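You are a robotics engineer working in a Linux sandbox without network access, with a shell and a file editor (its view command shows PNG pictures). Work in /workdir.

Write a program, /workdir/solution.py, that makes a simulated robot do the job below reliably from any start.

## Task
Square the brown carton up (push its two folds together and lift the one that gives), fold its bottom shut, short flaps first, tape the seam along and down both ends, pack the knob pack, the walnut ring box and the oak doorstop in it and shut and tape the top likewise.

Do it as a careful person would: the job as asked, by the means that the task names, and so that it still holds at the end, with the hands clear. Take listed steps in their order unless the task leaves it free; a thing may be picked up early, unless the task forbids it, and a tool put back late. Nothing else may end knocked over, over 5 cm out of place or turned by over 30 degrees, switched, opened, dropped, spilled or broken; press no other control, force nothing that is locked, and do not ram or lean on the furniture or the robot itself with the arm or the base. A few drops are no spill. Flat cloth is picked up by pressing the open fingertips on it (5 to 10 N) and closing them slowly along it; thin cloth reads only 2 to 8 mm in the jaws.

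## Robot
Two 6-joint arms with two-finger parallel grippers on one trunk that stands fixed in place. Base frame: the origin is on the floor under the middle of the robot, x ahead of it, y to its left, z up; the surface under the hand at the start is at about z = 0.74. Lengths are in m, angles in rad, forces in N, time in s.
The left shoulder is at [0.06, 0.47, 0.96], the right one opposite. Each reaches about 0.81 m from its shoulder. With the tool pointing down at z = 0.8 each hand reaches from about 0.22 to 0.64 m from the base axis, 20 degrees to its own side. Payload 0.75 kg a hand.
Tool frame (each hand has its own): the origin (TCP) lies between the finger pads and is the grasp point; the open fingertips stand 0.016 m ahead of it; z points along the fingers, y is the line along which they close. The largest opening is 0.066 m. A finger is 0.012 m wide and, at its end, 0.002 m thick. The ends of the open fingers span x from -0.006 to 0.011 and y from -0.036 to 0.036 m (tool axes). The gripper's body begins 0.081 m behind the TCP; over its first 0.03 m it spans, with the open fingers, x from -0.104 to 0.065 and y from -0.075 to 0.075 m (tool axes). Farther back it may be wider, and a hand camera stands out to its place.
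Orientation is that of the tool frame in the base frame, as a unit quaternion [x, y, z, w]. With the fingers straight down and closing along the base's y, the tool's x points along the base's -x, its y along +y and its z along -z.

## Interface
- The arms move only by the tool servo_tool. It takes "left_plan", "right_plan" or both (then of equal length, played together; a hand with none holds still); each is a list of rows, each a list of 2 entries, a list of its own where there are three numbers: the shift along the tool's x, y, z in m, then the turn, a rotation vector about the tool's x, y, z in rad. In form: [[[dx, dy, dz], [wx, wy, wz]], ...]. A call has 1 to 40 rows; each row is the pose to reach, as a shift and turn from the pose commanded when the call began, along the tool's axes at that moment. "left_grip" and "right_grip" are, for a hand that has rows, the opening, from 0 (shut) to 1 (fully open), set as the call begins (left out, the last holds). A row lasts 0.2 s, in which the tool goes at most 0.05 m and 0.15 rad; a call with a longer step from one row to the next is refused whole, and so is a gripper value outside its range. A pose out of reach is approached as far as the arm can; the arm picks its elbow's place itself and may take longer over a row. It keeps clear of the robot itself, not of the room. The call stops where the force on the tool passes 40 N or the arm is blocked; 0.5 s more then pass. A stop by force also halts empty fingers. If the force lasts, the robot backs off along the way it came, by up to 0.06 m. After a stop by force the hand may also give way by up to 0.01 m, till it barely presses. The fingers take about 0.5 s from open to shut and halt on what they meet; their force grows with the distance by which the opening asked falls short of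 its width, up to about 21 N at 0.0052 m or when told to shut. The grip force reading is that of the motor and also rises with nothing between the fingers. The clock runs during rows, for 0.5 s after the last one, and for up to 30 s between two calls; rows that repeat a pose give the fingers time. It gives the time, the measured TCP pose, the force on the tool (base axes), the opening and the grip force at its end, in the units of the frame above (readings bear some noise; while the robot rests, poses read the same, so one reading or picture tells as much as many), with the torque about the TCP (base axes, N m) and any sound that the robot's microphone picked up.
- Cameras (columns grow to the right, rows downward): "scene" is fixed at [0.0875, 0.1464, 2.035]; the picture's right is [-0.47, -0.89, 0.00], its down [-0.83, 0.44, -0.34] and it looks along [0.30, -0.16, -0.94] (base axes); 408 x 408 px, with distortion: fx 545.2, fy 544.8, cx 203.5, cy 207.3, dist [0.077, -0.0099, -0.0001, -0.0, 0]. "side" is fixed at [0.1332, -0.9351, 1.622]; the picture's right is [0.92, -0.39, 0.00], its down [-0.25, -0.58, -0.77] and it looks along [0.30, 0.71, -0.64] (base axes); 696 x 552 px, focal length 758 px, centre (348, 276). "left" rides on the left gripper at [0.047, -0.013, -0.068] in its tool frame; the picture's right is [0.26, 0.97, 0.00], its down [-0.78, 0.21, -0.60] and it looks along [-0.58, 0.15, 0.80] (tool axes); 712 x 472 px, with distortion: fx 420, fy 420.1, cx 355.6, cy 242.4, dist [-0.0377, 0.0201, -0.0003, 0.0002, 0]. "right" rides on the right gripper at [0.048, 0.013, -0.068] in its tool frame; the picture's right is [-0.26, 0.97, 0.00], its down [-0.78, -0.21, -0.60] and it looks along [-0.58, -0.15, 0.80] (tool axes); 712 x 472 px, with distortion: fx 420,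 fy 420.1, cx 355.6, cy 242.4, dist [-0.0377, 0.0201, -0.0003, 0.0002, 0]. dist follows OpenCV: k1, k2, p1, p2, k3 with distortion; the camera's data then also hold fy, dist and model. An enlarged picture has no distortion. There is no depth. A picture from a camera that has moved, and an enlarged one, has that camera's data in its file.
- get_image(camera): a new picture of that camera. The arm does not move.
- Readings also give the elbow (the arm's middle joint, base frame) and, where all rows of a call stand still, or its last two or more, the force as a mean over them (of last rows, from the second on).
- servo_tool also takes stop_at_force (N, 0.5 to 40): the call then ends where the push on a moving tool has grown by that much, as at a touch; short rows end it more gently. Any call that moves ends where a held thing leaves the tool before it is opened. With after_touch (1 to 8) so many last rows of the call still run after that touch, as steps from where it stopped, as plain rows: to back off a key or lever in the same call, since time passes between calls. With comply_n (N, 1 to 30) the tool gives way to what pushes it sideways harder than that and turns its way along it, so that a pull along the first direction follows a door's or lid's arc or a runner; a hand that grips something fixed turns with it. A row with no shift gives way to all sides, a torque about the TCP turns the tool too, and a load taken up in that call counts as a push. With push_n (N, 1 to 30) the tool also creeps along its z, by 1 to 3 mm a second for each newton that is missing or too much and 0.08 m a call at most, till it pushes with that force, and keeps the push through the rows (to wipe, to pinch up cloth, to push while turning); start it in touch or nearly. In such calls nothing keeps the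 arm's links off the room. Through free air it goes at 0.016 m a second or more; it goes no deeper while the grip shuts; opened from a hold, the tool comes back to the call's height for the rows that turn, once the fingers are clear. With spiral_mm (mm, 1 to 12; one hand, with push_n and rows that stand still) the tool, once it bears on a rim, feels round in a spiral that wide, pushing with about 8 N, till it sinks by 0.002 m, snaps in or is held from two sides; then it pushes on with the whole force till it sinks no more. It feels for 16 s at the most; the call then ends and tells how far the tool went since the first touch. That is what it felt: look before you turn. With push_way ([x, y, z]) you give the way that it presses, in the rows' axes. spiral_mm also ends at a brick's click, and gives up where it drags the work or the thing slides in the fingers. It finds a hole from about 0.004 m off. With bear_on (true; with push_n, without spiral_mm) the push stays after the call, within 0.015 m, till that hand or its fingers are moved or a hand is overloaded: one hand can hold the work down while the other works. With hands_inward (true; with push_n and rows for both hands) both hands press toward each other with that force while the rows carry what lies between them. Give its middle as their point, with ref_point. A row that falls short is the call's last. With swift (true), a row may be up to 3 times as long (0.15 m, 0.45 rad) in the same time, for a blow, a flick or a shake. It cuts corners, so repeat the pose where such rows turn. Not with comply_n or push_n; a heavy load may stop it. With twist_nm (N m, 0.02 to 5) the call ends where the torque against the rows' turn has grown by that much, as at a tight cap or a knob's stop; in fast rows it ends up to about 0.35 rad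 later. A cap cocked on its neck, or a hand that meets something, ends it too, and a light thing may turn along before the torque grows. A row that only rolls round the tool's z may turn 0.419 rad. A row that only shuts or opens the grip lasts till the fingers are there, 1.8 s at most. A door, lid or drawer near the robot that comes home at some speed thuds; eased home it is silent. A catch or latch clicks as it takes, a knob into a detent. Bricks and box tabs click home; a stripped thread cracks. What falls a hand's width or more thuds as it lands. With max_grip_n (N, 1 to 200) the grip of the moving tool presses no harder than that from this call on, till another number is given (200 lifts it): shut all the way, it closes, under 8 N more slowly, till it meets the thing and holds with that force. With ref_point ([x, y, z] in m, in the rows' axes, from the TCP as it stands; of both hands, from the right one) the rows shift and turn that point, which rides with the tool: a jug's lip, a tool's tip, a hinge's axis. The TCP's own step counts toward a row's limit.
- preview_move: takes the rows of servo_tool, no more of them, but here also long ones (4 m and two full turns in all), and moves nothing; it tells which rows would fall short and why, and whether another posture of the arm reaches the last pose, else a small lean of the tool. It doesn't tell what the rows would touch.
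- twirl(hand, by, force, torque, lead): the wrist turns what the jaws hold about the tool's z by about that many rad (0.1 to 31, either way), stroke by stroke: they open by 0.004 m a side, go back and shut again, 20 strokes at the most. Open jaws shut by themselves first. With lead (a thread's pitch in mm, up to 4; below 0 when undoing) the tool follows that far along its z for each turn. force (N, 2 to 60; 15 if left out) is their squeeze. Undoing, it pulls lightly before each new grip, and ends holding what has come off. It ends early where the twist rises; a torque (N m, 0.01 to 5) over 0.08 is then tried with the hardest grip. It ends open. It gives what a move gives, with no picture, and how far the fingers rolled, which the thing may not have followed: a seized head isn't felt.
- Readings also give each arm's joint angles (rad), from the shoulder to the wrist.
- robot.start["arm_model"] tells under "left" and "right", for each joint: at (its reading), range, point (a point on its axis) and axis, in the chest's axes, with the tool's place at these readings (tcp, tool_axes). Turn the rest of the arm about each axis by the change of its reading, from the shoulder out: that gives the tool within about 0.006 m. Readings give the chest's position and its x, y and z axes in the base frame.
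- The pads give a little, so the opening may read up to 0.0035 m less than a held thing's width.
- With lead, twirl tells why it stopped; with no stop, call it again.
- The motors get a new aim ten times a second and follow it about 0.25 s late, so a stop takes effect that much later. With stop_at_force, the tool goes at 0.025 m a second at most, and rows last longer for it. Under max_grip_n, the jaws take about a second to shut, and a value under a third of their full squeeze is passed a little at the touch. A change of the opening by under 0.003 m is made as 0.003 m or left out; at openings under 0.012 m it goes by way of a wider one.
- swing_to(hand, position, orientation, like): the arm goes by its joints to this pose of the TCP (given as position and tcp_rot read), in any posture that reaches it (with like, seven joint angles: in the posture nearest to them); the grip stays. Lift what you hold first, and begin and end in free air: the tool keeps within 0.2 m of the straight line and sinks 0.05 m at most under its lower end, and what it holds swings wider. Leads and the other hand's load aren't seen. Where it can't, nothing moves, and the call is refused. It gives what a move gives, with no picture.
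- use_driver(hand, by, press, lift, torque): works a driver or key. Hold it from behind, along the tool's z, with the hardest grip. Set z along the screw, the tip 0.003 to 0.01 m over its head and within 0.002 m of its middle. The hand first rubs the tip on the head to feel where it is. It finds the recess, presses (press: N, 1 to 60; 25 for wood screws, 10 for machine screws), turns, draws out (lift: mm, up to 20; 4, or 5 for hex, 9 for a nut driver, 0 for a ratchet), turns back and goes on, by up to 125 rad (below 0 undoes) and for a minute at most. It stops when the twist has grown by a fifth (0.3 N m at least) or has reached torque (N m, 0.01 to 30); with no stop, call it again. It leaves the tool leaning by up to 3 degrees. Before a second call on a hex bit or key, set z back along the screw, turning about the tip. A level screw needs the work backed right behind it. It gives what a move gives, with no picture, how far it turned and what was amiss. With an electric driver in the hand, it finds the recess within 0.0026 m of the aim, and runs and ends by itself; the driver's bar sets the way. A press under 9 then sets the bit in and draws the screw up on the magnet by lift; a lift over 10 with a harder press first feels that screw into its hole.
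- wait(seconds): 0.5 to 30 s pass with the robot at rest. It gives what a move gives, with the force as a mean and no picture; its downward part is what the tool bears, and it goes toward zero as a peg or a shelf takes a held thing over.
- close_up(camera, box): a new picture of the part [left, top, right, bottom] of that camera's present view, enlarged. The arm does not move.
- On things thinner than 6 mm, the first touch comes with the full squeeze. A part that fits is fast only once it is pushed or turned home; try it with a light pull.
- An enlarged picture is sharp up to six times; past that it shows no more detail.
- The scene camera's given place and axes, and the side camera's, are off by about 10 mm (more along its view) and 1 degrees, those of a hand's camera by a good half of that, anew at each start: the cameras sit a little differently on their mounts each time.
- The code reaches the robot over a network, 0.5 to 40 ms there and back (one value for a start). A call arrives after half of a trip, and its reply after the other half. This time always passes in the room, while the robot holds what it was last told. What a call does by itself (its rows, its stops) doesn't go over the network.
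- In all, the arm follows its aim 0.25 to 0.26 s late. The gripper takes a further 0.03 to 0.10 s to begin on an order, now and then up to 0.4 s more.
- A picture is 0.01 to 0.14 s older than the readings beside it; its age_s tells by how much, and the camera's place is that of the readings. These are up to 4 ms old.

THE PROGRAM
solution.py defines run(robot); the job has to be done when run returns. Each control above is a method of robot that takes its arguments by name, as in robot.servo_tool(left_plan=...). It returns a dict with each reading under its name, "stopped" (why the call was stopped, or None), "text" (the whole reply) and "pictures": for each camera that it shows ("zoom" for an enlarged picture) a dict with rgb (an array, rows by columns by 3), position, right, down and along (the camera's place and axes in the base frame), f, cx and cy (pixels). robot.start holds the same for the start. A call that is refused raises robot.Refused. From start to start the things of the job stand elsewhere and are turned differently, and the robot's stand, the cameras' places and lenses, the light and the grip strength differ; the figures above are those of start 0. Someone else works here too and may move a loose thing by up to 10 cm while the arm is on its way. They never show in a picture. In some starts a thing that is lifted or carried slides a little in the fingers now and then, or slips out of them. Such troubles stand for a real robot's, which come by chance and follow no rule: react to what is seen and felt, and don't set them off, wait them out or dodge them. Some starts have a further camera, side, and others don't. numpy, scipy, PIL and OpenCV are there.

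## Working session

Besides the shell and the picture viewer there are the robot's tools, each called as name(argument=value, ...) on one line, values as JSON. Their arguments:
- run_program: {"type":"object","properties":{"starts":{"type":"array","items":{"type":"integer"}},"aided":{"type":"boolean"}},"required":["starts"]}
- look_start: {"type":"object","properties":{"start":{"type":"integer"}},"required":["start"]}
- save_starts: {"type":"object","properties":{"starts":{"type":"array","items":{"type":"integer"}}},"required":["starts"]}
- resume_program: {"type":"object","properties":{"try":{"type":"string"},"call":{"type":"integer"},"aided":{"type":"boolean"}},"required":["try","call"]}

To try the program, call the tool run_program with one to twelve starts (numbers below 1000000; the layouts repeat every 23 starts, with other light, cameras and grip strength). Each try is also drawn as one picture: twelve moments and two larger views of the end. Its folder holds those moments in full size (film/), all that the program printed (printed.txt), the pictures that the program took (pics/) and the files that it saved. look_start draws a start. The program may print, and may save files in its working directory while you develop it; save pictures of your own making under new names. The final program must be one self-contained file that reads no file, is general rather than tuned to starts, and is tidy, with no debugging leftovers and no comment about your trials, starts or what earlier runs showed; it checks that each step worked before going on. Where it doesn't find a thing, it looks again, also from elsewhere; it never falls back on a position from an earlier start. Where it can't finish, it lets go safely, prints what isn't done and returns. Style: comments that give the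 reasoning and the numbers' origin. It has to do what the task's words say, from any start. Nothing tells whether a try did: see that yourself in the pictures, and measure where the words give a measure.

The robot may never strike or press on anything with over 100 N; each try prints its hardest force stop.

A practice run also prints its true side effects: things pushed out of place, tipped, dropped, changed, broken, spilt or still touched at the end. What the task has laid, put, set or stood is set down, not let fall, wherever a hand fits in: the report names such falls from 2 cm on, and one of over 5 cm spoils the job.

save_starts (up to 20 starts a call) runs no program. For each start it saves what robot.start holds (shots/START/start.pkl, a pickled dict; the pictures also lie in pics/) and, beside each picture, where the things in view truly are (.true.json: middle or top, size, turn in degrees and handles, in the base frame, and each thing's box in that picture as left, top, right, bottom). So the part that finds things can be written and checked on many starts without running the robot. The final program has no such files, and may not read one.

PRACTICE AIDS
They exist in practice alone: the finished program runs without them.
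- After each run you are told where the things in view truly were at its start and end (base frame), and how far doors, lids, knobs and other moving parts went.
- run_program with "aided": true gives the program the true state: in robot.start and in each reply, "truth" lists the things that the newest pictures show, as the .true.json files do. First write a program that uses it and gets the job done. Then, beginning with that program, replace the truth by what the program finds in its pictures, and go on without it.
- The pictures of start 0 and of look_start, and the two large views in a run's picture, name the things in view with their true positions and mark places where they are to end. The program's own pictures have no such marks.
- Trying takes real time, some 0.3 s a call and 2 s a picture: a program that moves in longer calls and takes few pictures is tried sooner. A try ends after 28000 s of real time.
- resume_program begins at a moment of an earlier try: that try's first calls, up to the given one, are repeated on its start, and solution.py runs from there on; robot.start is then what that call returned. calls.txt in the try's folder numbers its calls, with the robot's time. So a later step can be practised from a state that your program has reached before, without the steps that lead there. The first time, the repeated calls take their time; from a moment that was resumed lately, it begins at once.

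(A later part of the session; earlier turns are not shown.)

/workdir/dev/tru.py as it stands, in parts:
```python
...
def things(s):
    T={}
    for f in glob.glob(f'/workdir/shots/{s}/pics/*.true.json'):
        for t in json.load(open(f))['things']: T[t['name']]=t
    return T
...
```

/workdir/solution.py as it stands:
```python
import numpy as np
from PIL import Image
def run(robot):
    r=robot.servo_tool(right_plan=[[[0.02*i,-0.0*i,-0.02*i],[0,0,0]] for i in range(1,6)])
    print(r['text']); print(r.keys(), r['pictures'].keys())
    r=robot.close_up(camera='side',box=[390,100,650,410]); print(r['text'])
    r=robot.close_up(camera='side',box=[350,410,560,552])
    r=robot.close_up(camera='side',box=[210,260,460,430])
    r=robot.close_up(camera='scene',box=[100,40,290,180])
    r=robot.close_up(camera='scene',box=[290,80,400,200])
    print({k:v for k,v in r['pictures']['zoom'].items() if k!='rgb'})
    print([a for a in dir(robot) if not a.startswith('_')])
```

View /workdir/runs/003_start0/pics/002_zoom.png

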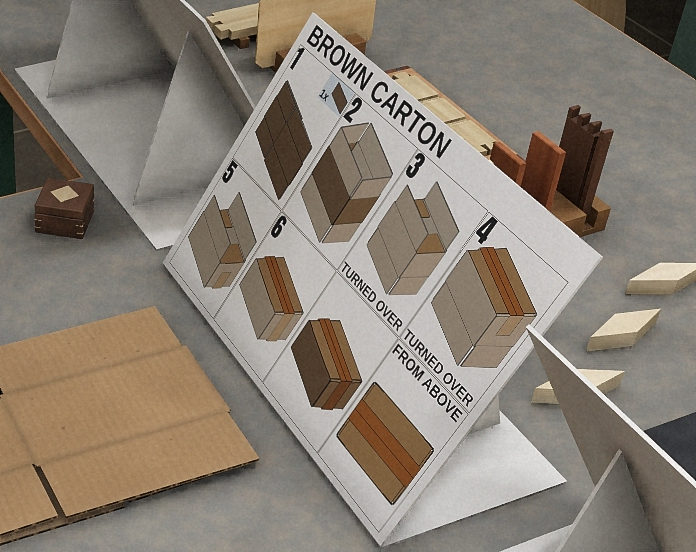

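View /workdir/runs/003_start0/pics/003_zoom.png

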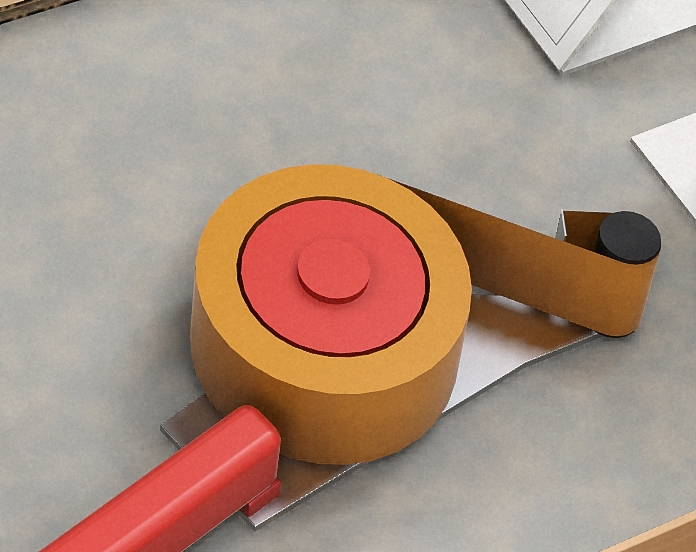

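View /workdir/runs/003_start0/pics/004_zoom.png

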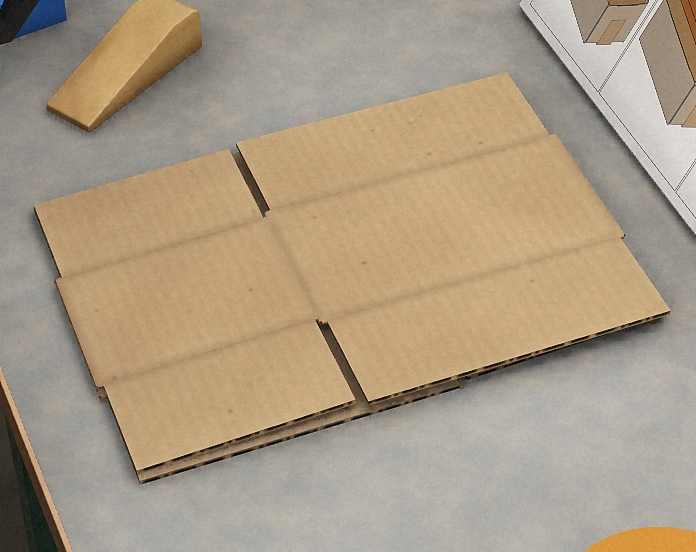

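View /workdir/runs/003_start0/film.png

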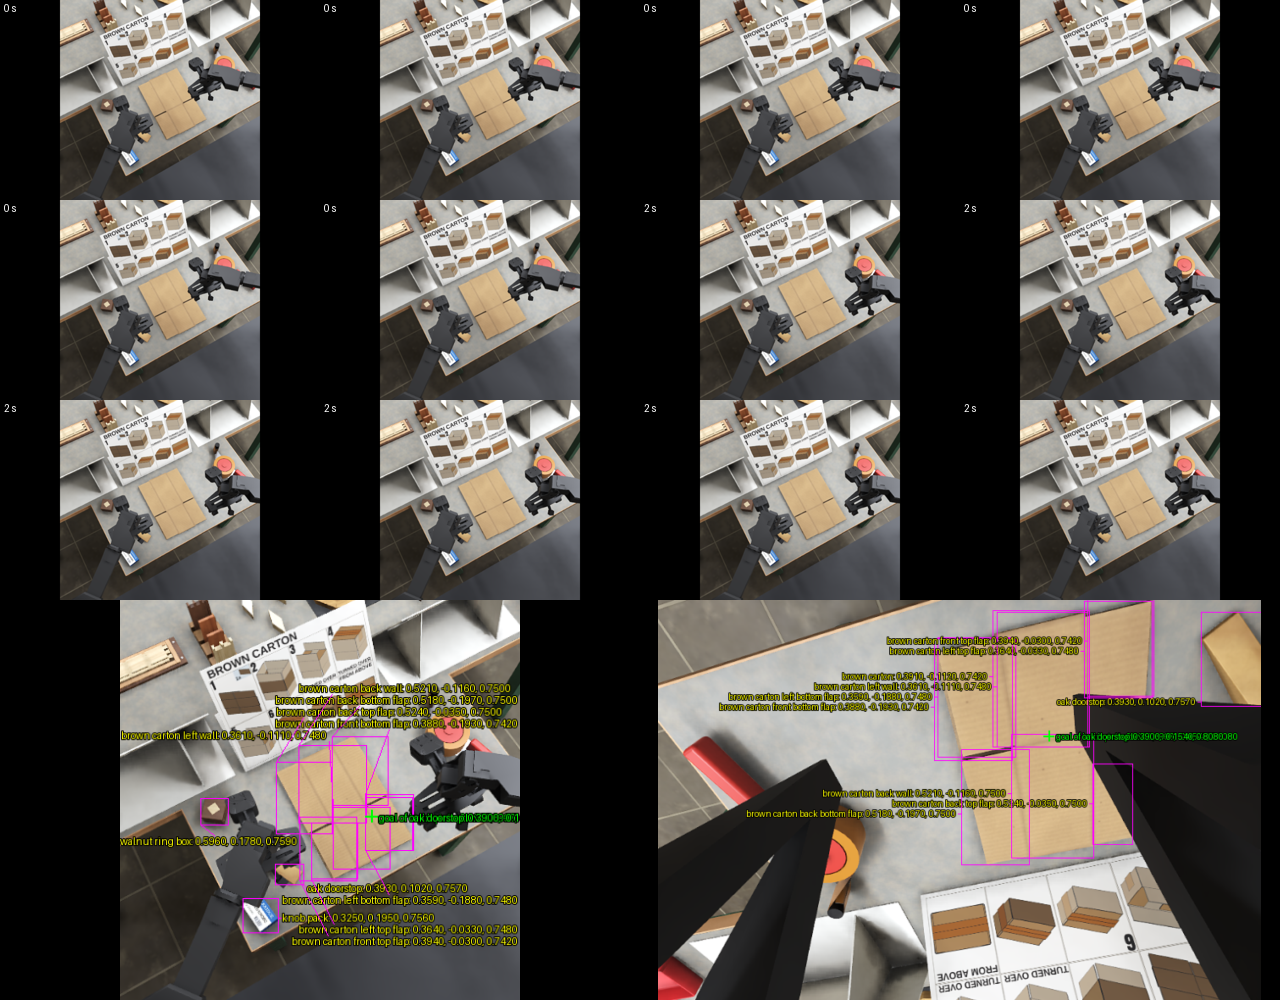

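```bash
cd /workdir; cat > dev/base.py <<'E'
import numpy as np, cv2, pickle, json
from scipy.spatial.transform import Rotation as Rot
np.set_printoptions(precision=4, suppress=True, linewidth=200)
A=lambda *a: np.array(a,float)
def unit(v): v=np.asarray(v,float); return v/np.linalg.norm(v)
def rv(v): return Rot.from_rotvec(v).as_matrix()
def lg(R): return Rot.from_matrix(R).as_rotvec()
def Rz(a): return rv([0,0,a])
rad=np.radians; deg=np.degrees
def frame(z,y):
    z=unit(z); y=np.asarray(y,float); y=unit(y-z*(y@z)); return np.column_stack([np.cross(y,z),y,z])
DOWN=frame([0,0,-1],[0,1,0])
class Bot:
    def __init__(s,robot,cmd=None):
        s.r=robot; s.last=robot.start; s.n=0; s.log=[]
        s.cmd={h:s.pose(h) for h in('left','right')}
        if cmd: s.cmd=cmd
    def pose(s,h): return np.array(s.last[h+'_position'],float),Rot.from_quat(s.last[h+'_tcp_rot']).as_matrix()
    def call(s,name,**k):
        r=getattr(s.r,name)(**k); s.n+=1
        if 'left_position' in r: s.last=r
        s.log.append((name,k,{a:b for a,b in r.items() if a!='pictures'},{c:{a:b for a,b in p.items() if a!='rgb'} for c,p in r.get('pictures',{}).items()}))
        return r
    def pic(s,c): return s.call('get_image',camera=c)
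    def zoom(s,c,box): return s.call('close_up',camera=c,box=[int(b) for b in box])
    def move(s,left=None,right=None,lg_=None,rg=None,step=0.03,turn=0.12,hold=0,**k):
        W={h:(w if isinstance(w,list) else [w]) for h,w in(('left',left),('right',right)) if w is not None}
        n=max(len(w) for w in W.values()); P={h:[] for h in W}; cur=dict(s.cmd)
        for i in range(n):
            T={h:w[min(i,len(w)-1)] for h,w in W.items()}
            T={h:(np.asarray(t[0],float),cur[h][1] if t[1] is None else t[1]) for h,t in T.items()}
            m=max(1,*[int(np.ceil(max(np.linalg.norm(T[h][0]-cur[h][0])/step,np.linalg.norm(lg(cur[h][1].T@T[h][1]))/turn)-1e-6)) for h in W])
            for h in W:
                (p,R),(q,Q)=cur[h],T[h]; w=lg(R.T@Q)
                P[h]+=[(p+(q-p)*j/m,R@rv(w*j/m)) for j in range(1,m+1)]; cur[h]=T[h]
        for h in W: P[h]+=[P[h][-1]]*hold
        N=len(next(iter(P.values())))
        for a in range(0,N,40):
            kw=dict(k)
            for h in W:
                p,R=s.cmd[h]
                kw[h+'_plan']=[[list(map(float,R.T@(q-p))),list(map(float,lg(R.T@Q)))] for q,Q in P[h][a:a+40]]
            if lg_ is not None: kw['left_grip']=lg_
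            if rg is not None: kw['right_grip']=rg
            r=s.call('servo_tool',**kw)
            for h in W: s.cmd[h]=P[h][min(a+40,N)-1]
            if r['stopped']:
                print('  STOP',r['stopped'])
                for h in W: s.cmd[h]=s.pose(h)
                break
        return r
    def show(s,tag='',hands=('left','right')):
        for h in hands:
            p,R=s.pose(h); q,Q=s.cmd[h]
            print(f"{s.n} {tag} {h[0]} p{np.round(p,3)} e{np.round((p-q)*1e3,0)} r{np.round(deg(lg(R@Q.T)),1)} F{s.last[h+'_wrist_force']} w{s.last[h+'_grip_width']}")
    def save(s): pickle.dump((s.log,s.cmd),open('log.pkl','wb'))
E
cat > dev/mk.sh <<'E'
#!/bin/bash
# usage: mk.sh experiment.py
cat /workdir/dev/base.py "$@" > /workdir/solution.py
E
chmod +x dev/mk.sh
cat > dev/e1.py <<'E'
def run(robot):
    import os
    print(os.getcwd(), os.path.exists('/workdir/dev/base.py'))
    b=Bot(robot)
    def look(target,cam,h='right'):
        # tool pose that puts the camera at cam, looking at target
        pass
    b.move(right=(A(0.40,-0.40,0.92),DOWN),hold=2); b.show('a',['right']); b.pic('right')
    b.move(right=(A(0.52,-0.42,0.87),DOWN),hold=2); b.show('b',['right']); b.pic('right')
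    b.move(right=(A(0.60,-0.42,0.87),rv([0,0.35,0])@DOWN),hold=2); b.show('c',['right']); b.pic('right')
    b.move(right=(A(0.56,-0.37,0.86),Rz(-1.57)@DOWN),hold=2); b.show('d',['right']); b.pic('right')
    b.move(right=(A(0.56,-0.47,0.86),Rz(1.0)@DOWN),hold=2); b.show('e',['right']); r=b.pic('right')
    print(r['text']); print(r.keys())
    b.move(right=(A(0.3639,-0.2048,0.9814),DOWN),hold=2); b.show('f',['right']); b.pic('right')
    b.save()
E
dev/mk.sh dev/e1.py
```

```text
(no output)
```

run_program(starts=[0], aided=true)

```text
start 0: the program ran to its end; ended at 18 s after 12 calls; force stops 0; side effects: none; picture: runs/004_start0/film.png
truly, at the start (base frame, m): brown carton middle [0.391, -0.112, 0.742], turned -2.0 degrees; knob pack middle [0.325, 0.195, 0.756], turned -173.0 degrees; brown carton inside top [0.39, -0.154, 0.808], turned -2.0 degrees; walnut ring box middle [0.596, 0.178, 0.759], turned -127.0 degrees; oak doorstop middle [0.393, 0.102, 0.757], turned 30.0 degrees; brown carton left bottom flap middle [0.359, -0.188, 0.748], turned to 0.0 degrees (shut 90.0, open 0.0); brown carton front bottom flap middle [0.388, -0.193, 0.742], turned to 0.0 degrees (shut 90.0, open 0.0); brown carton left wall middle [0.361, -0.111, 0.748], turned to 2.0 degrees (shut 90.0, open 0.0); brown carton back bottom flap middle [0.518, -0.197, 0.75], turned to 0.0 degrees (shut 90.0, open 0.0); brown carton left top flap middle [0.364, -0.033, 0.748], turned to 0.0 degrees (shut 90.0, open 0.0); brown carton back wall middle [0.521, -0.116, 0.75], turned to 178.0 degrees (shut 90.0, open 0.0); brown carton front top flap middle [0.394, -0.03, 0.742], turned to 0.0 degrees (shut 90.0, open 0.0); brown carton right bottom flap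 middle [0.549, -0.194, 0.744], turned to -0.0 degrees (shut 90.0, open 0.0); brown carton back top flap middle [0.524, -0.035, 0.75], turned to 0.0 degrees (shut 90.0, open 0.0); red tape gun middle [0.455, -0.46, 0.769], turned 14.0 degrees; carton leaflet middle [0.754, -0.148, 0.873], turned -90.0 degrees
truly, at the end (base frame, m): brown carton middle [0.391, -0.112, 0.742], turned -2.0 degrees; knob pack middle [0.325, 0.195, 0.756], turned -173.0 degrees; brown carton inside top [0.39, -0.154, 0.808], turned -2.0 degrees; walnut ring box middle [0.596, 0.178, 0.759], turned -127.0 degrees; oak doorstop middle [0.393, 0.102, 0.757], turned 30.0 degrees; brown carton left bottom flap middle [0.359, -0.188, 0.748], turned to 0.0 degrees (shut 90.0, open 0.0); brown carton front bottom flap middle [0.388, -0.193, 0.742], turned to 0.0 degrees (shut 90.0, open 0.0); brown carton left wall middle [0.361, -0.111, 0.748], turned to 2.0 degrees (shut 90.0, open 0.0); brown carton left top flap middle [0.364, -0.033, 0.748], turned to 0.0 degrees (shut 90.0, open 0.0); brown carton back bottom flap middle [0.518, -0.197, 0.75], turned to 0.0 degrees (shut 90.0, open 0.0); brown carton front top flap middle [0.394, -0.03, 0.742], turned to 0.0 degrees (shut 90.0, open 0.0); brown carton back wall middle [0.521, -0.116, 0.75], turned to 178.0 degrees (shut 90.0, open 0.0); brown carton right bottom flap middle [0.549, -0.194, 0.744], turned to -0.0 degrees (shut 90.0, open 0.0); brown carton back top flap middle [0.524, -0.035, 0.75], turned to 0.0 degrees (shut 90.0, open 0.0); red tape gun middle [0.455, -0.46, 0.769], turned 14.0 degrees; carton leaflet middle [0.754, -0.148, 0.873], turned -90.0 degrees
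truly, parts that move: brown carton left bottom flap turns from 90 (shut) to 0 (open) degrees: 0 at the start, 0 to 0 on the way, 0 at the end; brown carton front bottom flap turns from 90 (shut) to 0 (open) degrees: 0 at the start, 0 to 0 on the way, 0 at the end; brown carton left wall turns from 90 (shut) to 0 (open) degrees: 2 at the start, 2 to 2 on the way, 2 at the end; brown carton back bottom flap turns from 90 (shut) to 0 (open) degrees: 0 at the start, 0 to 0 on the way, 0 at the end; brown carton left top flap turns from 90 (shut) to 0 (open) degrees: 0 at the start, 0 to 0 on the way, 0 at the end; brown carton back wall turns from 90 (shut) to 0 (open) degrees: 178 at the start, 178 to 178 on the way, 178 at the end; brown carton front top flap turns from 90 (shut) to 0 (open) degrees: 0 at the start, 0 to 0 on the way, 0 at the end; brown carton right bottom flap turns from 90 (shut) to 0 (open) degrees: -0 at the start, -0 to -0 on the way, -0 at the end
/workdir/runs/004_start0 True
1 a r p[ 0.401 -0.398  0.92 ] e[ 1.  2. -0.] r[0.3 0.1 0.1] F[2.4, 0.7, 0.4] w0.066
3 b r p[ 0.517 -0.415  0.869] e[-3.  5. -1.] r[0.3 0.3 0.2] F[-5.8, 0.0, -0.5] w0.066
5 c r p[ 0.589 -0.415  0.864] e[-11.   5.  -6.] r[ 0.5 -0.6  0.3] F[-3.1, 0.7, -0.5] w0.066
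7 d r p[ 0.552 -0.37   0.85 ] e[ -8.   0. -10.] r[ 0.4 -1.1 -0.2] F[4.4, 0.6, -2.0] w0.066
9 e r p[ 0.551 -0.464  0.848] e[ -9.   6. -12.] r[ 0.7 -0.6 -0.1] F[6.1, -0.9, -0.5] w0.066
taken
dict_keys(['stopped', 'text', 'taken', 'truth', 'pictures'])
11 f r p[ 0.351 -0.206  0.965] e[-13.  -2. -16.] r[-0.8 -1.   0.1] F[-0.2, 0.4, -1.8] w0.066
```

```bash
cd /workdir; cat > dev/mont.py <<'E'
import sys,glob
from PIL import Image,ImageDraw
# usage: mont.py out cols width files...
out,cols,w=sys.argv[1],int(sys.argv[2]),int(sys.argv[3]); fs=sys.argv[4:]
ims=[Image.open(f).convert('RGB') for f in fs]
ims=[i.resize((w,round(i.height*w/i.width)),Image.LANCZOS) for i in ims]
h=max(i.height for i in ims); rows=-(-len(ims)//cols)
W=Image.new('RGB',(w*cols,h*rows))
for k,(i,f) in enumerate(zip(ims,fs)):
    ImageDraw.Draw(i).text((3,3),f.split('/')[-1][:-4],fill=(255,255,0)); W.paste(i,(w*(k%cols),h*(k//cols)))
W.save(out)
E
ls runs/004_start0/pics/*.png; python3 dev/mont.py dev/m.png 2 712 runs/004_start0/pics/00[2468]_right.png
```

```text
runs/004_start0/pics/000_left.png
runs/004_start0/pics/000_right.png
runs/004_start0/pics/000_scene.png
runs/004_start0/pics/000_side.png
runs/004_start0/pics/002_right.png
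runs/004_start0/pics/004_right.png
runs/004_start0/pics/007_right.png
runs/004_start0/pics/009_right.png
runs/004_start0/pics/012_right.png
runs/004_start0/pics/014_right.png
```

View /workdir/dev/m.png

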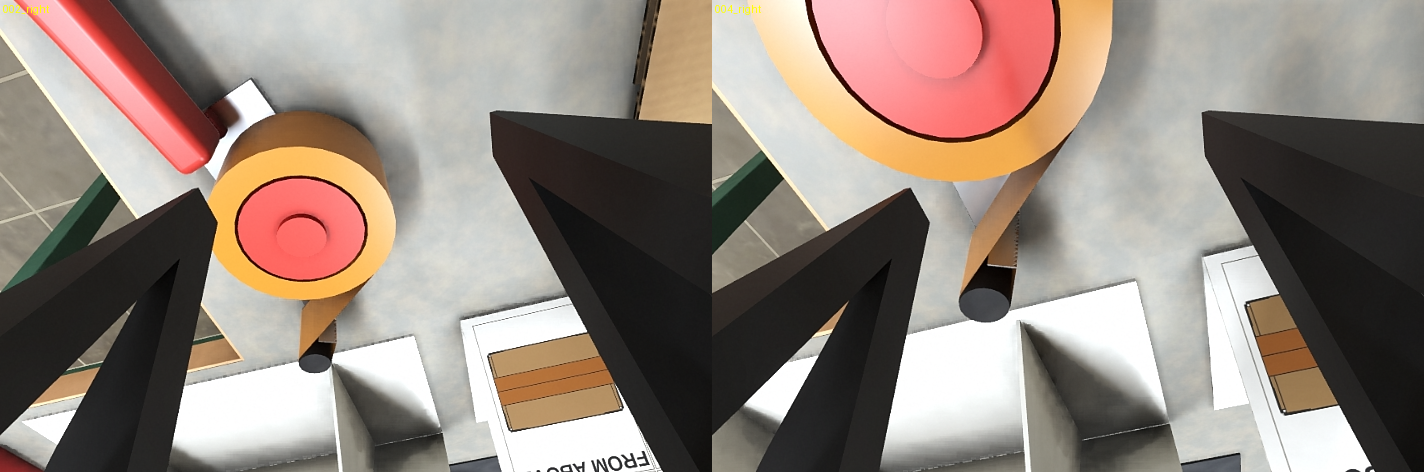

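```bash
cd /workdir; python3 dev/mont.py dev/m.png 2 712 runs/004_start0/pics/0{07,09,12,14}_right.png
```

```text
(no output)
```

View /workdir/dev/m.png

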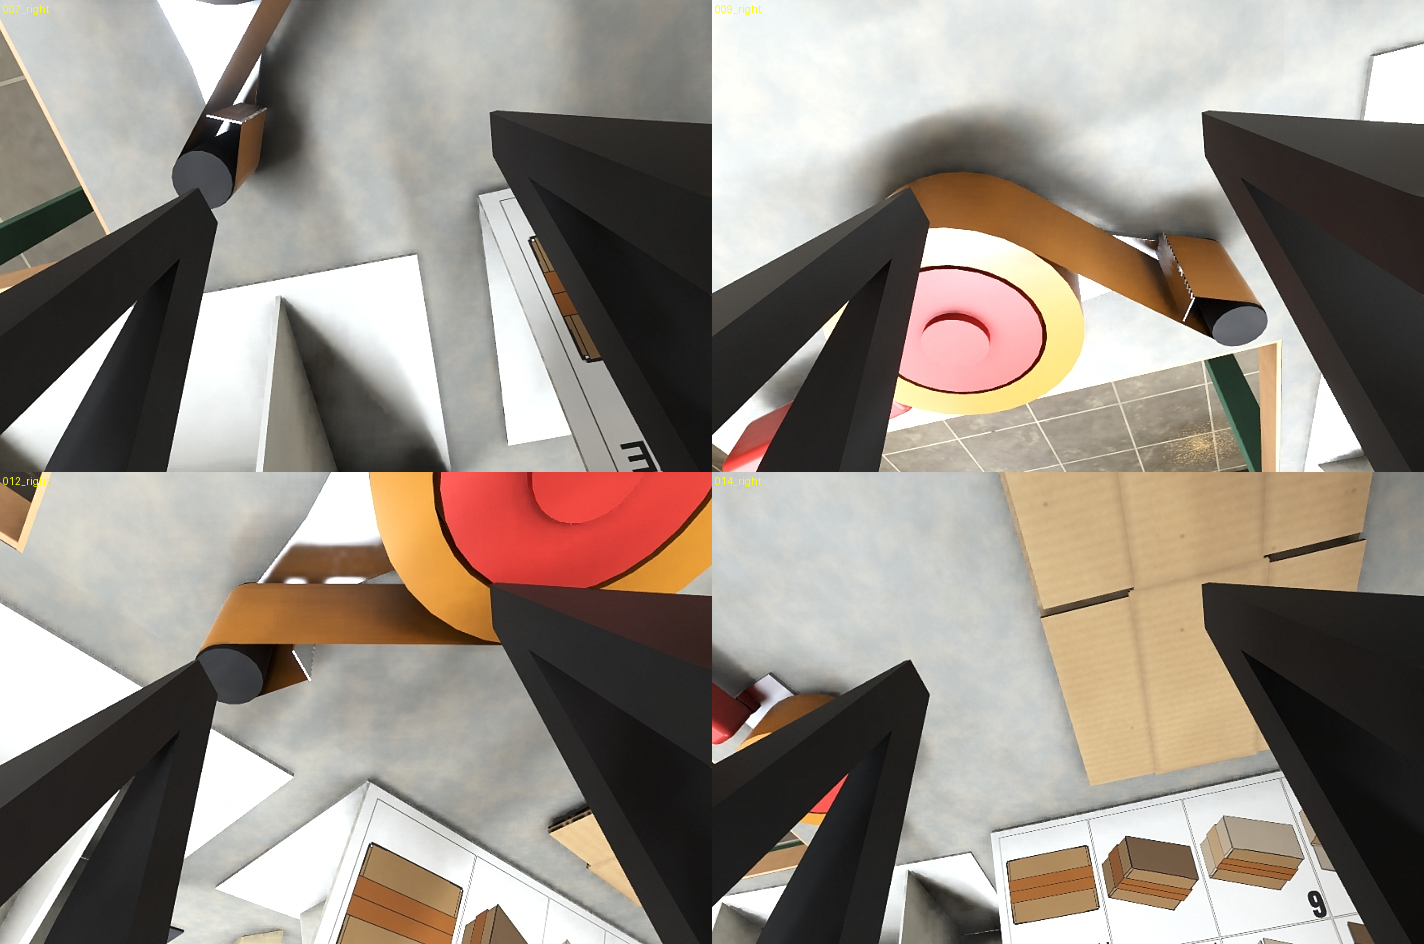

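```bash
cd /workdir; cat > dev/cam.py <<'E'
import numpy as np, cv2, itertools
from scipy.spatial.transform import Rotation as Rot
from scipy.optimize import least_squares
np.set_printoptions(precision=4, suppress=True, linewidth=200)
def rv(v): return Rot.from_rotvec(v).as_matrix()
def lg(R): return Rot.from_matrix(R).as_rotvec()
def ortho(R):
    u,_,v=np.linalg.svd(R); return u@v
def camR(c): return ortho(np.column_stack([c['right'],c['down'],c['along']]))
def proj(c,P,p=None,R=None):
    p=np.array(c['position']) if p is None else p; R=camR(c) if R is None else R
    Q=(np.atleast_2d(P)-p)@R; x=Q[:,0]/Q[:,2]; y=Q[:,1]/Q[:,2]
    if 'dist' in c:
        k1,k2,p1,p2,k3=c['dist']; r=x*x+y*y; g=1+k1*r+k2*r*r+k3*r**3
        x,y=x*g+2*p1*x*y+p2*(r+2*x*x), y*g+p1*(r+2*y*y)+2*p2*x*y
    return np.column_stack([c['f']*x+c['cx'],c.get('fy',c['f'])*y+c['cy']]),Q[:,2]
def ray(c,uv,R=None):
    R=camR(c) if R is None else R
    K=np.array([[c['f'],0,c['cx']],[0,c.get('fy',c['f']),c['cy']],[0,0,1]])
    n=cv2.undistortPoints(np.array(uv,float).reshape(-1,1,2),K,np.array(c.get('dist',np.zeros(5)),float)).reshape(-1,2)
    return np.column_stack([n,np.ones(len(n))])@R.T
def onz(c,uv,z,p=None,R=None):
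    p=np.array(c['position']) if p is None else p; d=ray(c,uv,R); return p+d*((z-p[2])/d[:,2])[:,None]
S=np.array(list(itertools.product([-.5,.5],repeat=3)))
def corners(t,yaw=None):
    if 'size' in t and 'centre' in t: return np.array(t['centre'])+(S*t['size'])@rv([0,0,np.radians(t['yaw'])]).T
    if 'centre' not in t or yaw is None: return None
    n=t['name']; L=0.190 if ('front' in n or 'back' in n) else 0.130
    sz=[L,0.096,0.004] if 'wall' in n else [L-0.006,0.065,0.004]
    return np.array(t['centre'])+(S*sz)@rv([0,0,np.radians(yaw)]).T
def fitcam(c,things,shape,yaw,prior=(0.02,0.1),verbose=False,skip=()):
    H,W=shape[:2]; p0=np.array(c['position']); R0=camR(c); obs=[]
    for t in things:
        C=corners(t,yaw)
        if C is None or 'box' not in t or any(k in t['name'] for k in skip): continue
        uv,z=proj(c,C)
        if z.min()<0.03 or np.abs(uv-[W/2,H/2]).max()>W*0.9: continue
        b=np.array(t['box'],float); ok=np.array([b[0]>1,b[1]>1,b[2]<W-2,b[3]<H-2])
        obs.append((C,b,ok,t['name']))
    def res(x):
        o=[]
        for C,b,ok,_ in obs:
            uv,_z=proj(c,C,p0+x[:3],rv(x[3:])@R0); o+=list((np.r_[uv.min(0),uv.max(0)]-b)[ok])
        return np.r_[o,x[:3]/prior[0],x[3:]/prior[1]]
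    s=least_squares(res,np.zeros(6),loss='soft_l1',f_scale=1.5)
    r=s.fun[:-6]
    if verbose:
        for C,b,ok,n in obs:
            uv,_=proj(c,C,p0+s.x[:3],rv(s.x[3:])@R0); print(n,np.round((np.r_[uv.min(0),uv.max(0)]-b)*ok,1))
    cov=np.linalg.inv(s.jac.T@s.jac)
    return p0+s.x[:3],rv(s.x[3:])@R0,s.x,len(r),np.median(np.abs(r)) if len(r) else 0,np.sqrt(np.diag(cov))
E
cat > dev/t1.py <<'E'
import sys; sys.path.insert(0,'/workdir/dev')
from cam import *; from tru import *
for s in range(0,12):
    d=pickle.load(open(f'shots/{s}/start.pkl','rb')); T=things(s); yaw=T['brown carton inside']['yaw']
    for cn in('left','right','scene'):
        c=d['pictures'][cn]; th=json.load(open(f'shots/{s}/pics/000_{cn}.true.json'))['things']
        p,R,x,n,m,sd=fitcam(c,th,c['rgb'].shape,yaw,verbose=(s==0 and cn=='left'))
        print(s,cn,np.round(x[:3]*1e3),np.round(np.degrees(x[3:]),1),n,round(m,1),'sd',np.round(sd[:3]*1e3),np.round(np.degrees(sd[3:]),1))
print({t['foot_top_z'][0] for s in range(23) for t in things(s).values() if 'foot_top_z' in t})
E
python3 dev/t1.py
```

```text
brown carton [-145.2 -208.1   15.3   54.2]
knob pack [-2.6 -0.  -3.1 -0.8]
walnut ring box [-2.2  0.1 -1.6  2. ]
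oak doorstop [-3.5  3.1  0.   0.2]
brown carton left wall [-0.  -0.  14.8 -1.5]
brown carton left top flap [10.7 -0.   6.6 -2. ]
brown carton back wall [-0.  -5.7 20.7 96.9]
brown carton front top flap [-4.6 -0.   4.2 25.4]
brown carton back top flap [11.4 -0.2  0.3  0.4]
0 left [16. 10. 24.] [ 0.5  4.1 -4.2] 30 3.3 sd [4. 6. 5.] [0.8 0.7 0.3]
0 right [26. 14. 41.] [ 0.9  5.2 -0.5] 31 5.6 sd [ 4. 12.  3.] [1.8 0.7 0.6]
0 scene [19. 24. 19.] [-0.1  1.  -2. ] 51 0.9 sd [20. 18. 10.] [0.7 0.9 0.3]
1 left [11. 70. 16.] [-14.   6.  -0.] 30 16.1 sd [6. 3. 6.] [0.4 1.2 0.4]
1 right [  6. -73.   6.] [ 8.3 -1.3  3. ] 32 7.0 sd [5. 5. 5.] [0.8 0.8 0.3]
1 scene [14.  6.  4.] [-0.3  0.9 -0.7] 44 1.5 sd [15. 15.  8.] [0.9 0.9 0.3]
2 left [  5. 104.  -6.] [-14.2  -1.4  -3.1] 24 4.0 sd [5. 8. 6.] [1.2 0.9 0.5]
2 right [24.  4. 12.] [ 2.5  5.6 -2. ] 29 2.7 sd [6. 4. 1.] [0.6 1.  0.2]
2 scene [-10.   5.   3.] [-0.8  0.4  0.9] 40 0.6 sd [18. 17.  9.] [0.7 0.8 0.3]
3 left [118. 129. -54.] [-20.5  12.2 -11.8] 17 16.3 sd [19. 22. 19.] [4.8 2.9 1.2]
3 right [-15.   5.   9.] [-1.   0.6 -1.1] 43 1.3 sd [2. 2. 2.] [0.3 0.4 0.2]
3 scene [-6. 12.  3.] [-1.5  0.4 -0.6] 47 1.0 sd [13. 12.  6.] [0.7 0.8 0.3]
4 left [ -1. 131.  -1.] [-21.2   0.4  -4.5] 19 9.7 sd [11. 10. 10.] [1.5 1.6 1.3]
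4 right [-50. -36. -13.] [ 3.2 -7.  -3. ] 39 6.7 sd [9. 7. 5.] [1.  1.5 0.5]
4 scene [-19.   9. -14.] [ 0.1 -1.8  0.2] 50 0.7 sd [15. 10.  5.] [0.6 0.9 0.2]
5 left [  8. 208. -31.] [-26.1  -0.1 -11.4] 31 10.6 sd [ 9. 22. 18.] [3.1 1.9 1.8]
5 right [-56. -30. -11.] [ 2.6 -9.3  2.4] 23 5.6 sd [ 9. 10.  5.] [1.3 1.5 0.9]
5 scene [-3. -5. 11.] [-0.6  0.8  0. ] 50 1.2 sd [13. 10.  6.] [0.5 0.8 0.2]
6 left [ 68. 106.  41.] [-14.1   9.5  -8. ] 32 5.3 sd [12. 11.  7.] [1.4 1.5 0.4]
6 right [-129.  -32.  -33.] [  3.4 -18.1   4.3] 17 9.5 sd [46. 19. 24.] [2.6 7.1 1.4]
6 scene [-27.  -6.   4.] [ 0.7 -1.5 -0.3] 51 1.0 sd [20. 14.  6.] [0.8 1.1 0.3]
7 left [29. 48. 15.] [-4.5  0.5 -2.4] 35 4.0 sd [ 8. 13.  4.] [1.6 1.1 0.5]
7 right [-7. -4.  2.] [ 0.3  0.6 -2.7] 40 1.7 sd [4. 2. 2.] [0.3 0.7 0.1]
7 scene [-56.  24.  19.] [-1.3 -2.9  0.3] 44 1.5 sd [25. 20. 10.] [1.1 1.4 0.3]
8 left [-20. -53.  15.] [ 7.4 -0.1  0.5] 21 3.9 sd [10.  5.  6.] [0.6 1.5 0.5]
8 right [308. -33. -47.] [ 8.9 54.6 -1.8] 15 7.4 sd [ 9.  5. 13.] [0.9 2.3 0.3]
8 scene [-2. 24.  2.] [-1.1 -0.6  0.1] 53 0.8 sd [12. 13.  6.] [0.7 0.7 0.2]
9 left [-169.  -60. -243.] [  6.7 -44.6  10.5] 20 3.1 sd [3. 7. 6.] [0.8 1.  0.6]
9 right [-15. -10.  -7.] [ 4.5 -2.2  0.4] 36 1.2 sd [3. 3. 2.] [0.4 0.5 0.2]
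9 scene [ -9. -43.  11.] [ 2.6 -1.   0.4] 47 0.7 sd [13. 20.  6.] [1.1 0.8 0.3]
10 left [ 0. 16. 27.] [-5.1  2.9  0.1] 26 2.6 sd [5. 5. 4.] [0.8 0.9 0.2]
10 right [160.   7.  46.] [-2.  22.8  6.2] 27 15.7 sd [22.  6.  7.] [1.  2.9 1.4]
10 scene [ 2.  5. -9.] [-0.5  0.3  0.2] 54 1.0 sd [10. 10.  6.] [0.6 0.6 0.2]
11 left [-30.  23.  -9.] [-6.5 -1.3  0.3] 41 2.3 sd [3. 5. 3.] [0.6 0.5 0.2]
11 right [  6. -14.  21.] [1.9 0.6 2.9] 40 4.0 sd [5. 3. 4.] [0.5 0.8 0.2]
11 scene [-11. 103.   6.] [-4.6 -0.4 -3.6] 44 1.5 sd [17. 18.  9.] [1.  1.  0.4]
{0.74}
```

```bash
cd /workdir; cat > dev/t2.py <<'E'
import sys; sys.path.insert(0,'/workdir/dev')
from cam import *; from tru import *
d=pickle.load(open('shots/0/start.pkl','rb'))
c=d['pictures']['side']; th=json.load(open('shots/0/pics/000_side.true.json'))['things']
p,R,x,n,m,sd=fitcam(c,th,c['rgb'].shape,-2,prior=(0.01,0.017),verbose=True); print(x,n,m,sd)
z=json.load(open('runs/003_start0/pics/003_zoom.json'))
G=rv([0,0,np.radians(14)]); c0=np.array([0.455,-0.46,0.74])
def g(name,uv,h): print(name,((onz(z,[uv],0.74+h,p,R)-c0)@G)[0]*1000)
g('knob',(334,268),0.058); g('roll left',(196,275),0.053); g('roll right',(471,283),0.053); g('roll top',(328,165),0.053); g('roll bot',(340,393),0.053)
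g('roller',(630,236),0.054); g('roller l',(598,236),0.054);g('roller r',(661,238),0.054); g('blade tip',(563,211),0.053)
g('plate',(161,429),0.003); g('plate',(255,525),0.003); g('plate',(524,363),0.003); g('plate',(597,335),0.003)
g('handle',(247,407),0.041); g('handle',(272,432),0.041); g('handle',(45,551),0.041);g('handle',(110,551),0.041)
z=json.load(open('runs/003_start0/pics/004_zoom.json'))
G=rv([0,0,np.radians(-2)]); c0=np.array([0.391,-0.112,0.74])
for uv in[(35,208),(229,150),(236,142),(507,73),(555,135),(624,235),(670,312),(371,399),(353,400),(138,469),(55,279),(98,385)]: g('carton',uv,0.012)
E
python3 dev/t2.py
```

```text
brown carton [  0.7 -31.8  31.8   0.1]
knob pack [ 0.4  0.2 -0.1 -0.5]
walnut ring box [-1.2  0.3 -0.8  1.5]
oak doorstop [-2.1 -3.   6.5  1.4]
brown carton left bottom flap [ 1.   1.4 -0.5 -1. ]
brown carton front bottom flap [ 0.4 -8.1 -1.2 -0.4]
brown carton left wall [ 0.3 -0.5  1.1  0.5]
brown carton back bottom flap [-1.2  0.8 -2.6  0.8]
brown carton left top flap [ 0.7  0.6  0.4 -0.4]
brown carton back wall [ 0.3  1.2 -3.   1.1]
brown carton front top flap [ 0.4 -7.5 30.8  1.5]
brown carton right bottom flap [-16.  -30.4  11.4  -0.2]
brown carton back top flap [-0.2  1.1 -0.9  2.4]
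red tape gun [-53.  -34.2   0.3   0. ]
carton leaflet [-2.7 -0.7 20.8  1.8]
[-0.0124 -0.002   0.0184 -0.0175  0.0011 -0.0087] 59 1.076369056243493 [0.0053 0.0037 0.0055 0.0044 0.0041 0.003 ]
knob [38.5772  9.031  58.    ]
roll left [-4.9659 42.4508 53.    ]
roll right [ 80.133  -27.0992  53.    ]
roll top [74.8423 50.3166 53.    ]
roll bot [  3.653  -31.9092  53.    ]
roller [147.4444 -50.7561  54.    ]
roller l [137.0702 -42.8624  54.    ]
roller r [156.7416 -59.0615  54.    ]
blade tip [135.6353 -25.2957  53.    ]
plate [-38.9531  20.3822   3.    ]
plate [-37.1563 -33.9249   3.    ]
plate [ 99.9167 -46.9376   3.    ]
plate [134.0061 -56.0311   3.    ]
handle [-23.1077  -9.5723  41.    ]
handle [-22.7634 -23.5584  41.    ]
handle [-123.0275   -9.3784   41.    ]
handle [-103.912   -23.9526   41.    ]
carton [-93.7161 103.078   12.    ]
carton [ 32.3959 110.4119  12.    ]
carton [ 38.8494 115.9362  12.    ]
carton [225.278 116.088  12.   ]
carton [228.7742  49.5848  12.    ]
carton [229.2362 -46.9807  12.    ]
carton [ 225.7229 -113.3777   12.    ]
carton [  41.1317 -112.3429   12.    ]
carton [  31.6071 -109.4219   12.    ]
carton [ -92.6626 -113.0361   12.    ]
carton [-97.77    40.3991  12.    ]
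carton [-96.5167 -47.9493  12.    ]
```

```bash
cd /workdir; cat >> dev/base.py <<'E'
    def goto(s,left=None,right=None,tol=0.002,it=3,**k):
        T={h:t for h,t in(('left',left),('right',right)) if t is not None}
        r=s.move(left=left,right=right,hold=1,**k)
        for i in range(it):
            W={}
            for h,(q,Q) in T.items():
                p,R=s.pose(h); e=q-p; w=lg(Q@R.T)
                if np.linalg.norm(e)>tol or np.linalg.norm(w)>0.015: W[h]=(s.cmd[h][0]+e,rv(w)@s.cmd[h][1])
            if not W or r['stopped']: break
            r=s.move(**W,hold=1)
        return r
    def T(s,name):
        for t in s.last.get('truth',[]):
            if t['name']==name: return t
E
cat > dev/e2.py <<'E'
def run(robot):
    b=Bot(robot)
    p0=b.cmd['right']
    print(b.call('preview_move',right_plan=[[[0,0,0.05],[0,0,0]],[[-0.5,0,0.05],[0,0,0]]])['text'])
    for i in range(3):
        b.move(right=(A(0.5,-0.4,0.9),Rz(0.8)@DOWN),hold=2); b.show('a',['right'])
        b.move(right=p0,hold=2); b.show('b',['right'])
    G=Rz(rad(14)); c0=A(0.455,-0.46,0.74)
    R=G@DOWN; g=c0+G@A(-0.045,-0.017,0.029)
    b.goto(right=(g+A(0,0,0.08),R)); b.show('pre',['right']); b.pic('right')
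    b.goto(right=(g,R),step=0.015); b.show('at',['right']); b.pic('right')
    b.move(right=b.cmd['right'],rg=0,hold=4); b.show('grip',['right']); b.pic('side'); print(b.T('red tape gun'))
    b.move(right=(b.cmd['right'][0]+A(0,0,0.10),None),step=0.01,hold=3); b.show('lift',['right']); print(b.T('red tape gun')); print(b.last['right_torque'])
    b.pic('side'); b.pic('right')
    r=b.call('wait',seconds=5); b.show('wait',['right']); print(b.T('red tape gun'))
    b.save()
E
dev/mk.sh dev/e2.py
```

```text
(no output)
```

run_program(starts=[0], aided=true)

```text
start 0: the program ran to its end; ended at 34 s after 19 calls; force stops 0; side effects: parcel gun is still touched; picture: runs/005_start0/film.png
truly, at the start (base frame, m): brown carton middle [0.391, -0.112, 0.742], turned -2.0 degrees; knob pack middle [0.325, 0.195, 0.756], turned -173.0 degrees; brown carton inside top [0.39, -0.154, 0.808], turned -2.0 degrees; walnut ring box middle [0.596, 0.178, 0.759], turned -127.0 degrees; oak doorstop middle [0.393, 0.102, 0.757], turned 30.0 degrees; brown carton left bottom flap middle [0.359, -0.188, 0.748], turned to 0.0 degrees (shut 90.0, open 0.0); brown carton front bottom flap middle [0.388, -0.193, 0.742], turned to 0.0 degrees (shut 90.0, open 0.0); brown carton left wall middle [0.361, -0.111, 0.748], turned to 2.0 degrees (shut 90.0, open 0.0); brown carton back bottom flap middle [0.518, -0.197, 0.75], turned to 0.0 degrees (shut 90.0, open 0.0); brown carton left top flap middle [0.364, -0.033, 0.748], turned to 0.0 degrees (shut 90.0, open 0.0); brown carton back wall middle [0.521, -0.116, 0.75], turned to 178.0 degrees (shut 90.0, open 0.0); brown carton front top flap middle [0.394, -0.03, 0.742], turned to 0.0 degrees (shut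 90.0, open 0.0); brown carton right bottom flap middle [0.549, -0.194, 0.744], turned to -0.0 degrees (shut 90.0, open 0.0); brown carton back top flap middle [0.524, -0.035, 0.75], turned to 0.0 degrees (shut 90.0, open 0.0); red tape gun middle [0.455, -0.46, 0.769], turned 14.0 degrees; carton leaflet middle [0.754, -0.148, 0.873], turned -90.0 degrees
truly, at the end (base frame, m): brown carton middle [0.391, -0.112, 0.742], turned -2.0 degrees; knob pack middle [0.325, 0.195, 0.756], turned -173.0 degrees; brown carton inside top [0.39, -0.154, 0.808], turned -2.0 degrees; walnut ring box middle [0.596, 0.178, 0.759], turned -127.0 degrees; oak doorstop middle [0.393, 0.102, 0.757], turned 30.0 degrees; red tape gun middle [0.447, -0.458, 0.834], turned 14.0 degrees; brown carton front bottom flap middle [0.388, -0.193, 0.742], turned to 0.0 degrees (shut 90.0, open 0.0); brown carton left bottom flap middle [0.359, -0.188, 0.748], turned to 0.0 degrees (shut 90.0, open 0.0); brown carton back bottom flap middle [0.518, -0.197, 0.75], turned to 0.0 degrees (shut 90.0, open 0.0); brown carton left top flap middle [0.364, -0.033, 0.748], turned to 0.0 degrees (shut 90.0, open 0.0); brown carton front top flap middle [0.394, -0.03, 0.742], turned to 0.0 degrees (shut 90.0, open 0.0); parquetry leaflet middle [0.761, -0.61, 0.873], turned 90.0 degrees; brown carton left wall middle [0.361, -0.111, 0.748], turned to 2.0 degrees (shut 90.0, open 0.0); brown carton back top flap middle [0.524, -0.035, 0.75], turned to 0.0 degrees (shut 90.0, open 0.0); brown carton back wall middle [0.521, -0.116, 0.75], turned to 178.0 degrees (shut 90.0, open 0.0)
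truly, parts that move: brown carton left bottom flap turns from 90 (shut) to 0 (open) degrees: 0 at the start, 0 to 0 on the way, 0 at the end; brown carton front bottom flap turns from 90 (shut) to 0 (open) degrees: 0 at the start, 0 to 0 on the way, 0 at the end; brown carton left wall turns from 90 (shut) to 0 (open) degrees: 2 at the start, 2 to 2 on the way, 2 at the end; brown carton back bottom flap turns from 90 (shut) to 0 (open) degrees: 0 at the start, 0 to 0 on the way, 0 at the end; brown carton left top flap turns from 90 (shut) to 0 (open) degrees: 0 at the start, 0 to 0 on the way, 0 at the end; brown carton back wall turns from 90 (shut) to 0 (open) degrees: 178 at the start, 178 to 178 on the way, 178 at the end; brown carton front top flap turns from 90 (shut) to 0 (open) degrees: 0 at the start, 0 to 0 on the way, 0 at the end; brown carton right bottom flap turns from 90 (shut) to 0 (open) degrees: -0 at the start, -0 to -0 on the way, -0 at the end
right hand would fall short: row 2 (row 2: the arm is stretched; short by 0.293 m and 0.0 rad; no clear posture reaches the last pose from here)
2 a r p[ 0.496 -0.398  0.899] e[-4.  2. -1.] r[0.6 0.6 0.1] F[-6.0, -1.0, -0.3] w0.066
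3 b r p[ 0.364 -0.208  0.974] e[-0. -3. -7.] r[-0.7  0.7 -0.1] F[1.0, 0.3, -2.0] w0.066
4 a r p[ 0.497 -0.398  0.9  ] e[-3.  2. -0.] r[ 0.5  0.7 -0.2] F[-5.0, -0.5, 0.5] w0.066
5 b r p[ 0.363 -0.208  0.974] e[-1. -3. -7.] r[-0.8  0.8  0.2] F[-0.1, -0.1, -1.8] w0.066
6 a r p[ 0.497 -0.398  0.899] e[-3.  2. -1.] r[ 0.6  0.4 -0.3] F[-3.6, 0.0, 0.3] w0.066
7 b r p[ 0.364 -0.208  0.976] e[ 1. -3. -6.] r[-0.6  0.6 -0. ] F[-1.3, -0.6, -2.1] w0.066
9 pre r p[ 0.415 -0.486  0.848] e[-1.  6. -0.] r[ 0.9 -0.   0.1] F[-2.5, 1.6, 0.5] w0.066
12 at r p[ 0.416 -0.486  0.769] e[3. 4. 2.] r[ 0.9 -0.8  0. ] F[1.4, -0.6, 1.9] w0.066
14 grip r p[ 0.414 -0.486  0.768] e[2. 4. 1.] r[ 1.  -0.3  0.1] F[-0.2, -0.3, 3.1] w0.0218
{'name': 'red tape gun', 'centre': [0.455, -0.46, 0.769], 'size': [0.307, 0.125, 0.058], 'yaw': 14.0, 'tilt': 0, 'foot_top_z': [0.74, 0.798], 'handles': [[0.368, -0.5, 0.769]]}
16 lift r p[ 0.405 -0.485  0.856] e[ -7.   5. -11.] r[1.3 1.8 0.1] F[-0.1, 0.1, -6.1] w0.0218
{'name': 'red tape gun', 'centre': [0.446, -0.458, 0.833], 'size': [0.307, 0.125, 0.058], 'yaw': 14.0, 'tilt': 27, 'foot_top_z': [0.736, 0.93], 'handles': [[0.369, -0.495, 0.875]]}
[-0.13, 0.09, -0.03]
19 wait r p[ 0.406 -0.486  0.858] e[-6.  5. -9.] r[1.2 1.7 0.1] F[1.3, 0.3, -6.0] w0.0218
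{'name': 'red tape gun', 'centre': [0.447, -0.458, 0.834], 'size': [0.307, 0.125, 0.058], 'yaw': 14.0, 'tilt': 27, 'foot_top_z': [0.736, 0.932], 'handles': [[0.37, -0.495, 0.877]]}
```

```bash
cd /workdir; ls runs/005_start0/pics/*.png; cat runs/005_start0/calls.txt | tr '\n' ';'; python3 dev/mont.py dev/m.png 2 700 $(ls runs/005_start0/pics/*.png | tail -4)
```

```text
runs/005_start0/pics/000_left.png
runs/005_start0/pics/000_right.png
runs/005_start0/pics/000_scene.png
runs/005_start0/pics/000_side.png
runs/005_start0/pics/013_right.png
runs/005_start0/pics/017_right.png
runs/005_start0/pics/019_side.png
runs/005_start0/pics/022_side.png
runs/005_start0/pics/023_right.png
1 0.0 s preview_move;2 2.8 s servo_tool;3 5.5 s servo_tool;4 8.2 s servo_tool;5 10.9 s servo_tool;6 13.6 s servo_tool;7 16.3 s servo_tool;8 19.2 s servo_tool;9 20.1 s servo_tool;10 20.1 s get_image;11 22.1 s servo_tool;12 23.0 s servo_tool;13 23.0 s get_image;14 24.9 s servo_tool;15 24.9 s get_image;16 28.0 s servo_tool;17 28.0 s get_image;18 28.1 s get_image;19 33.6 s wait;
```

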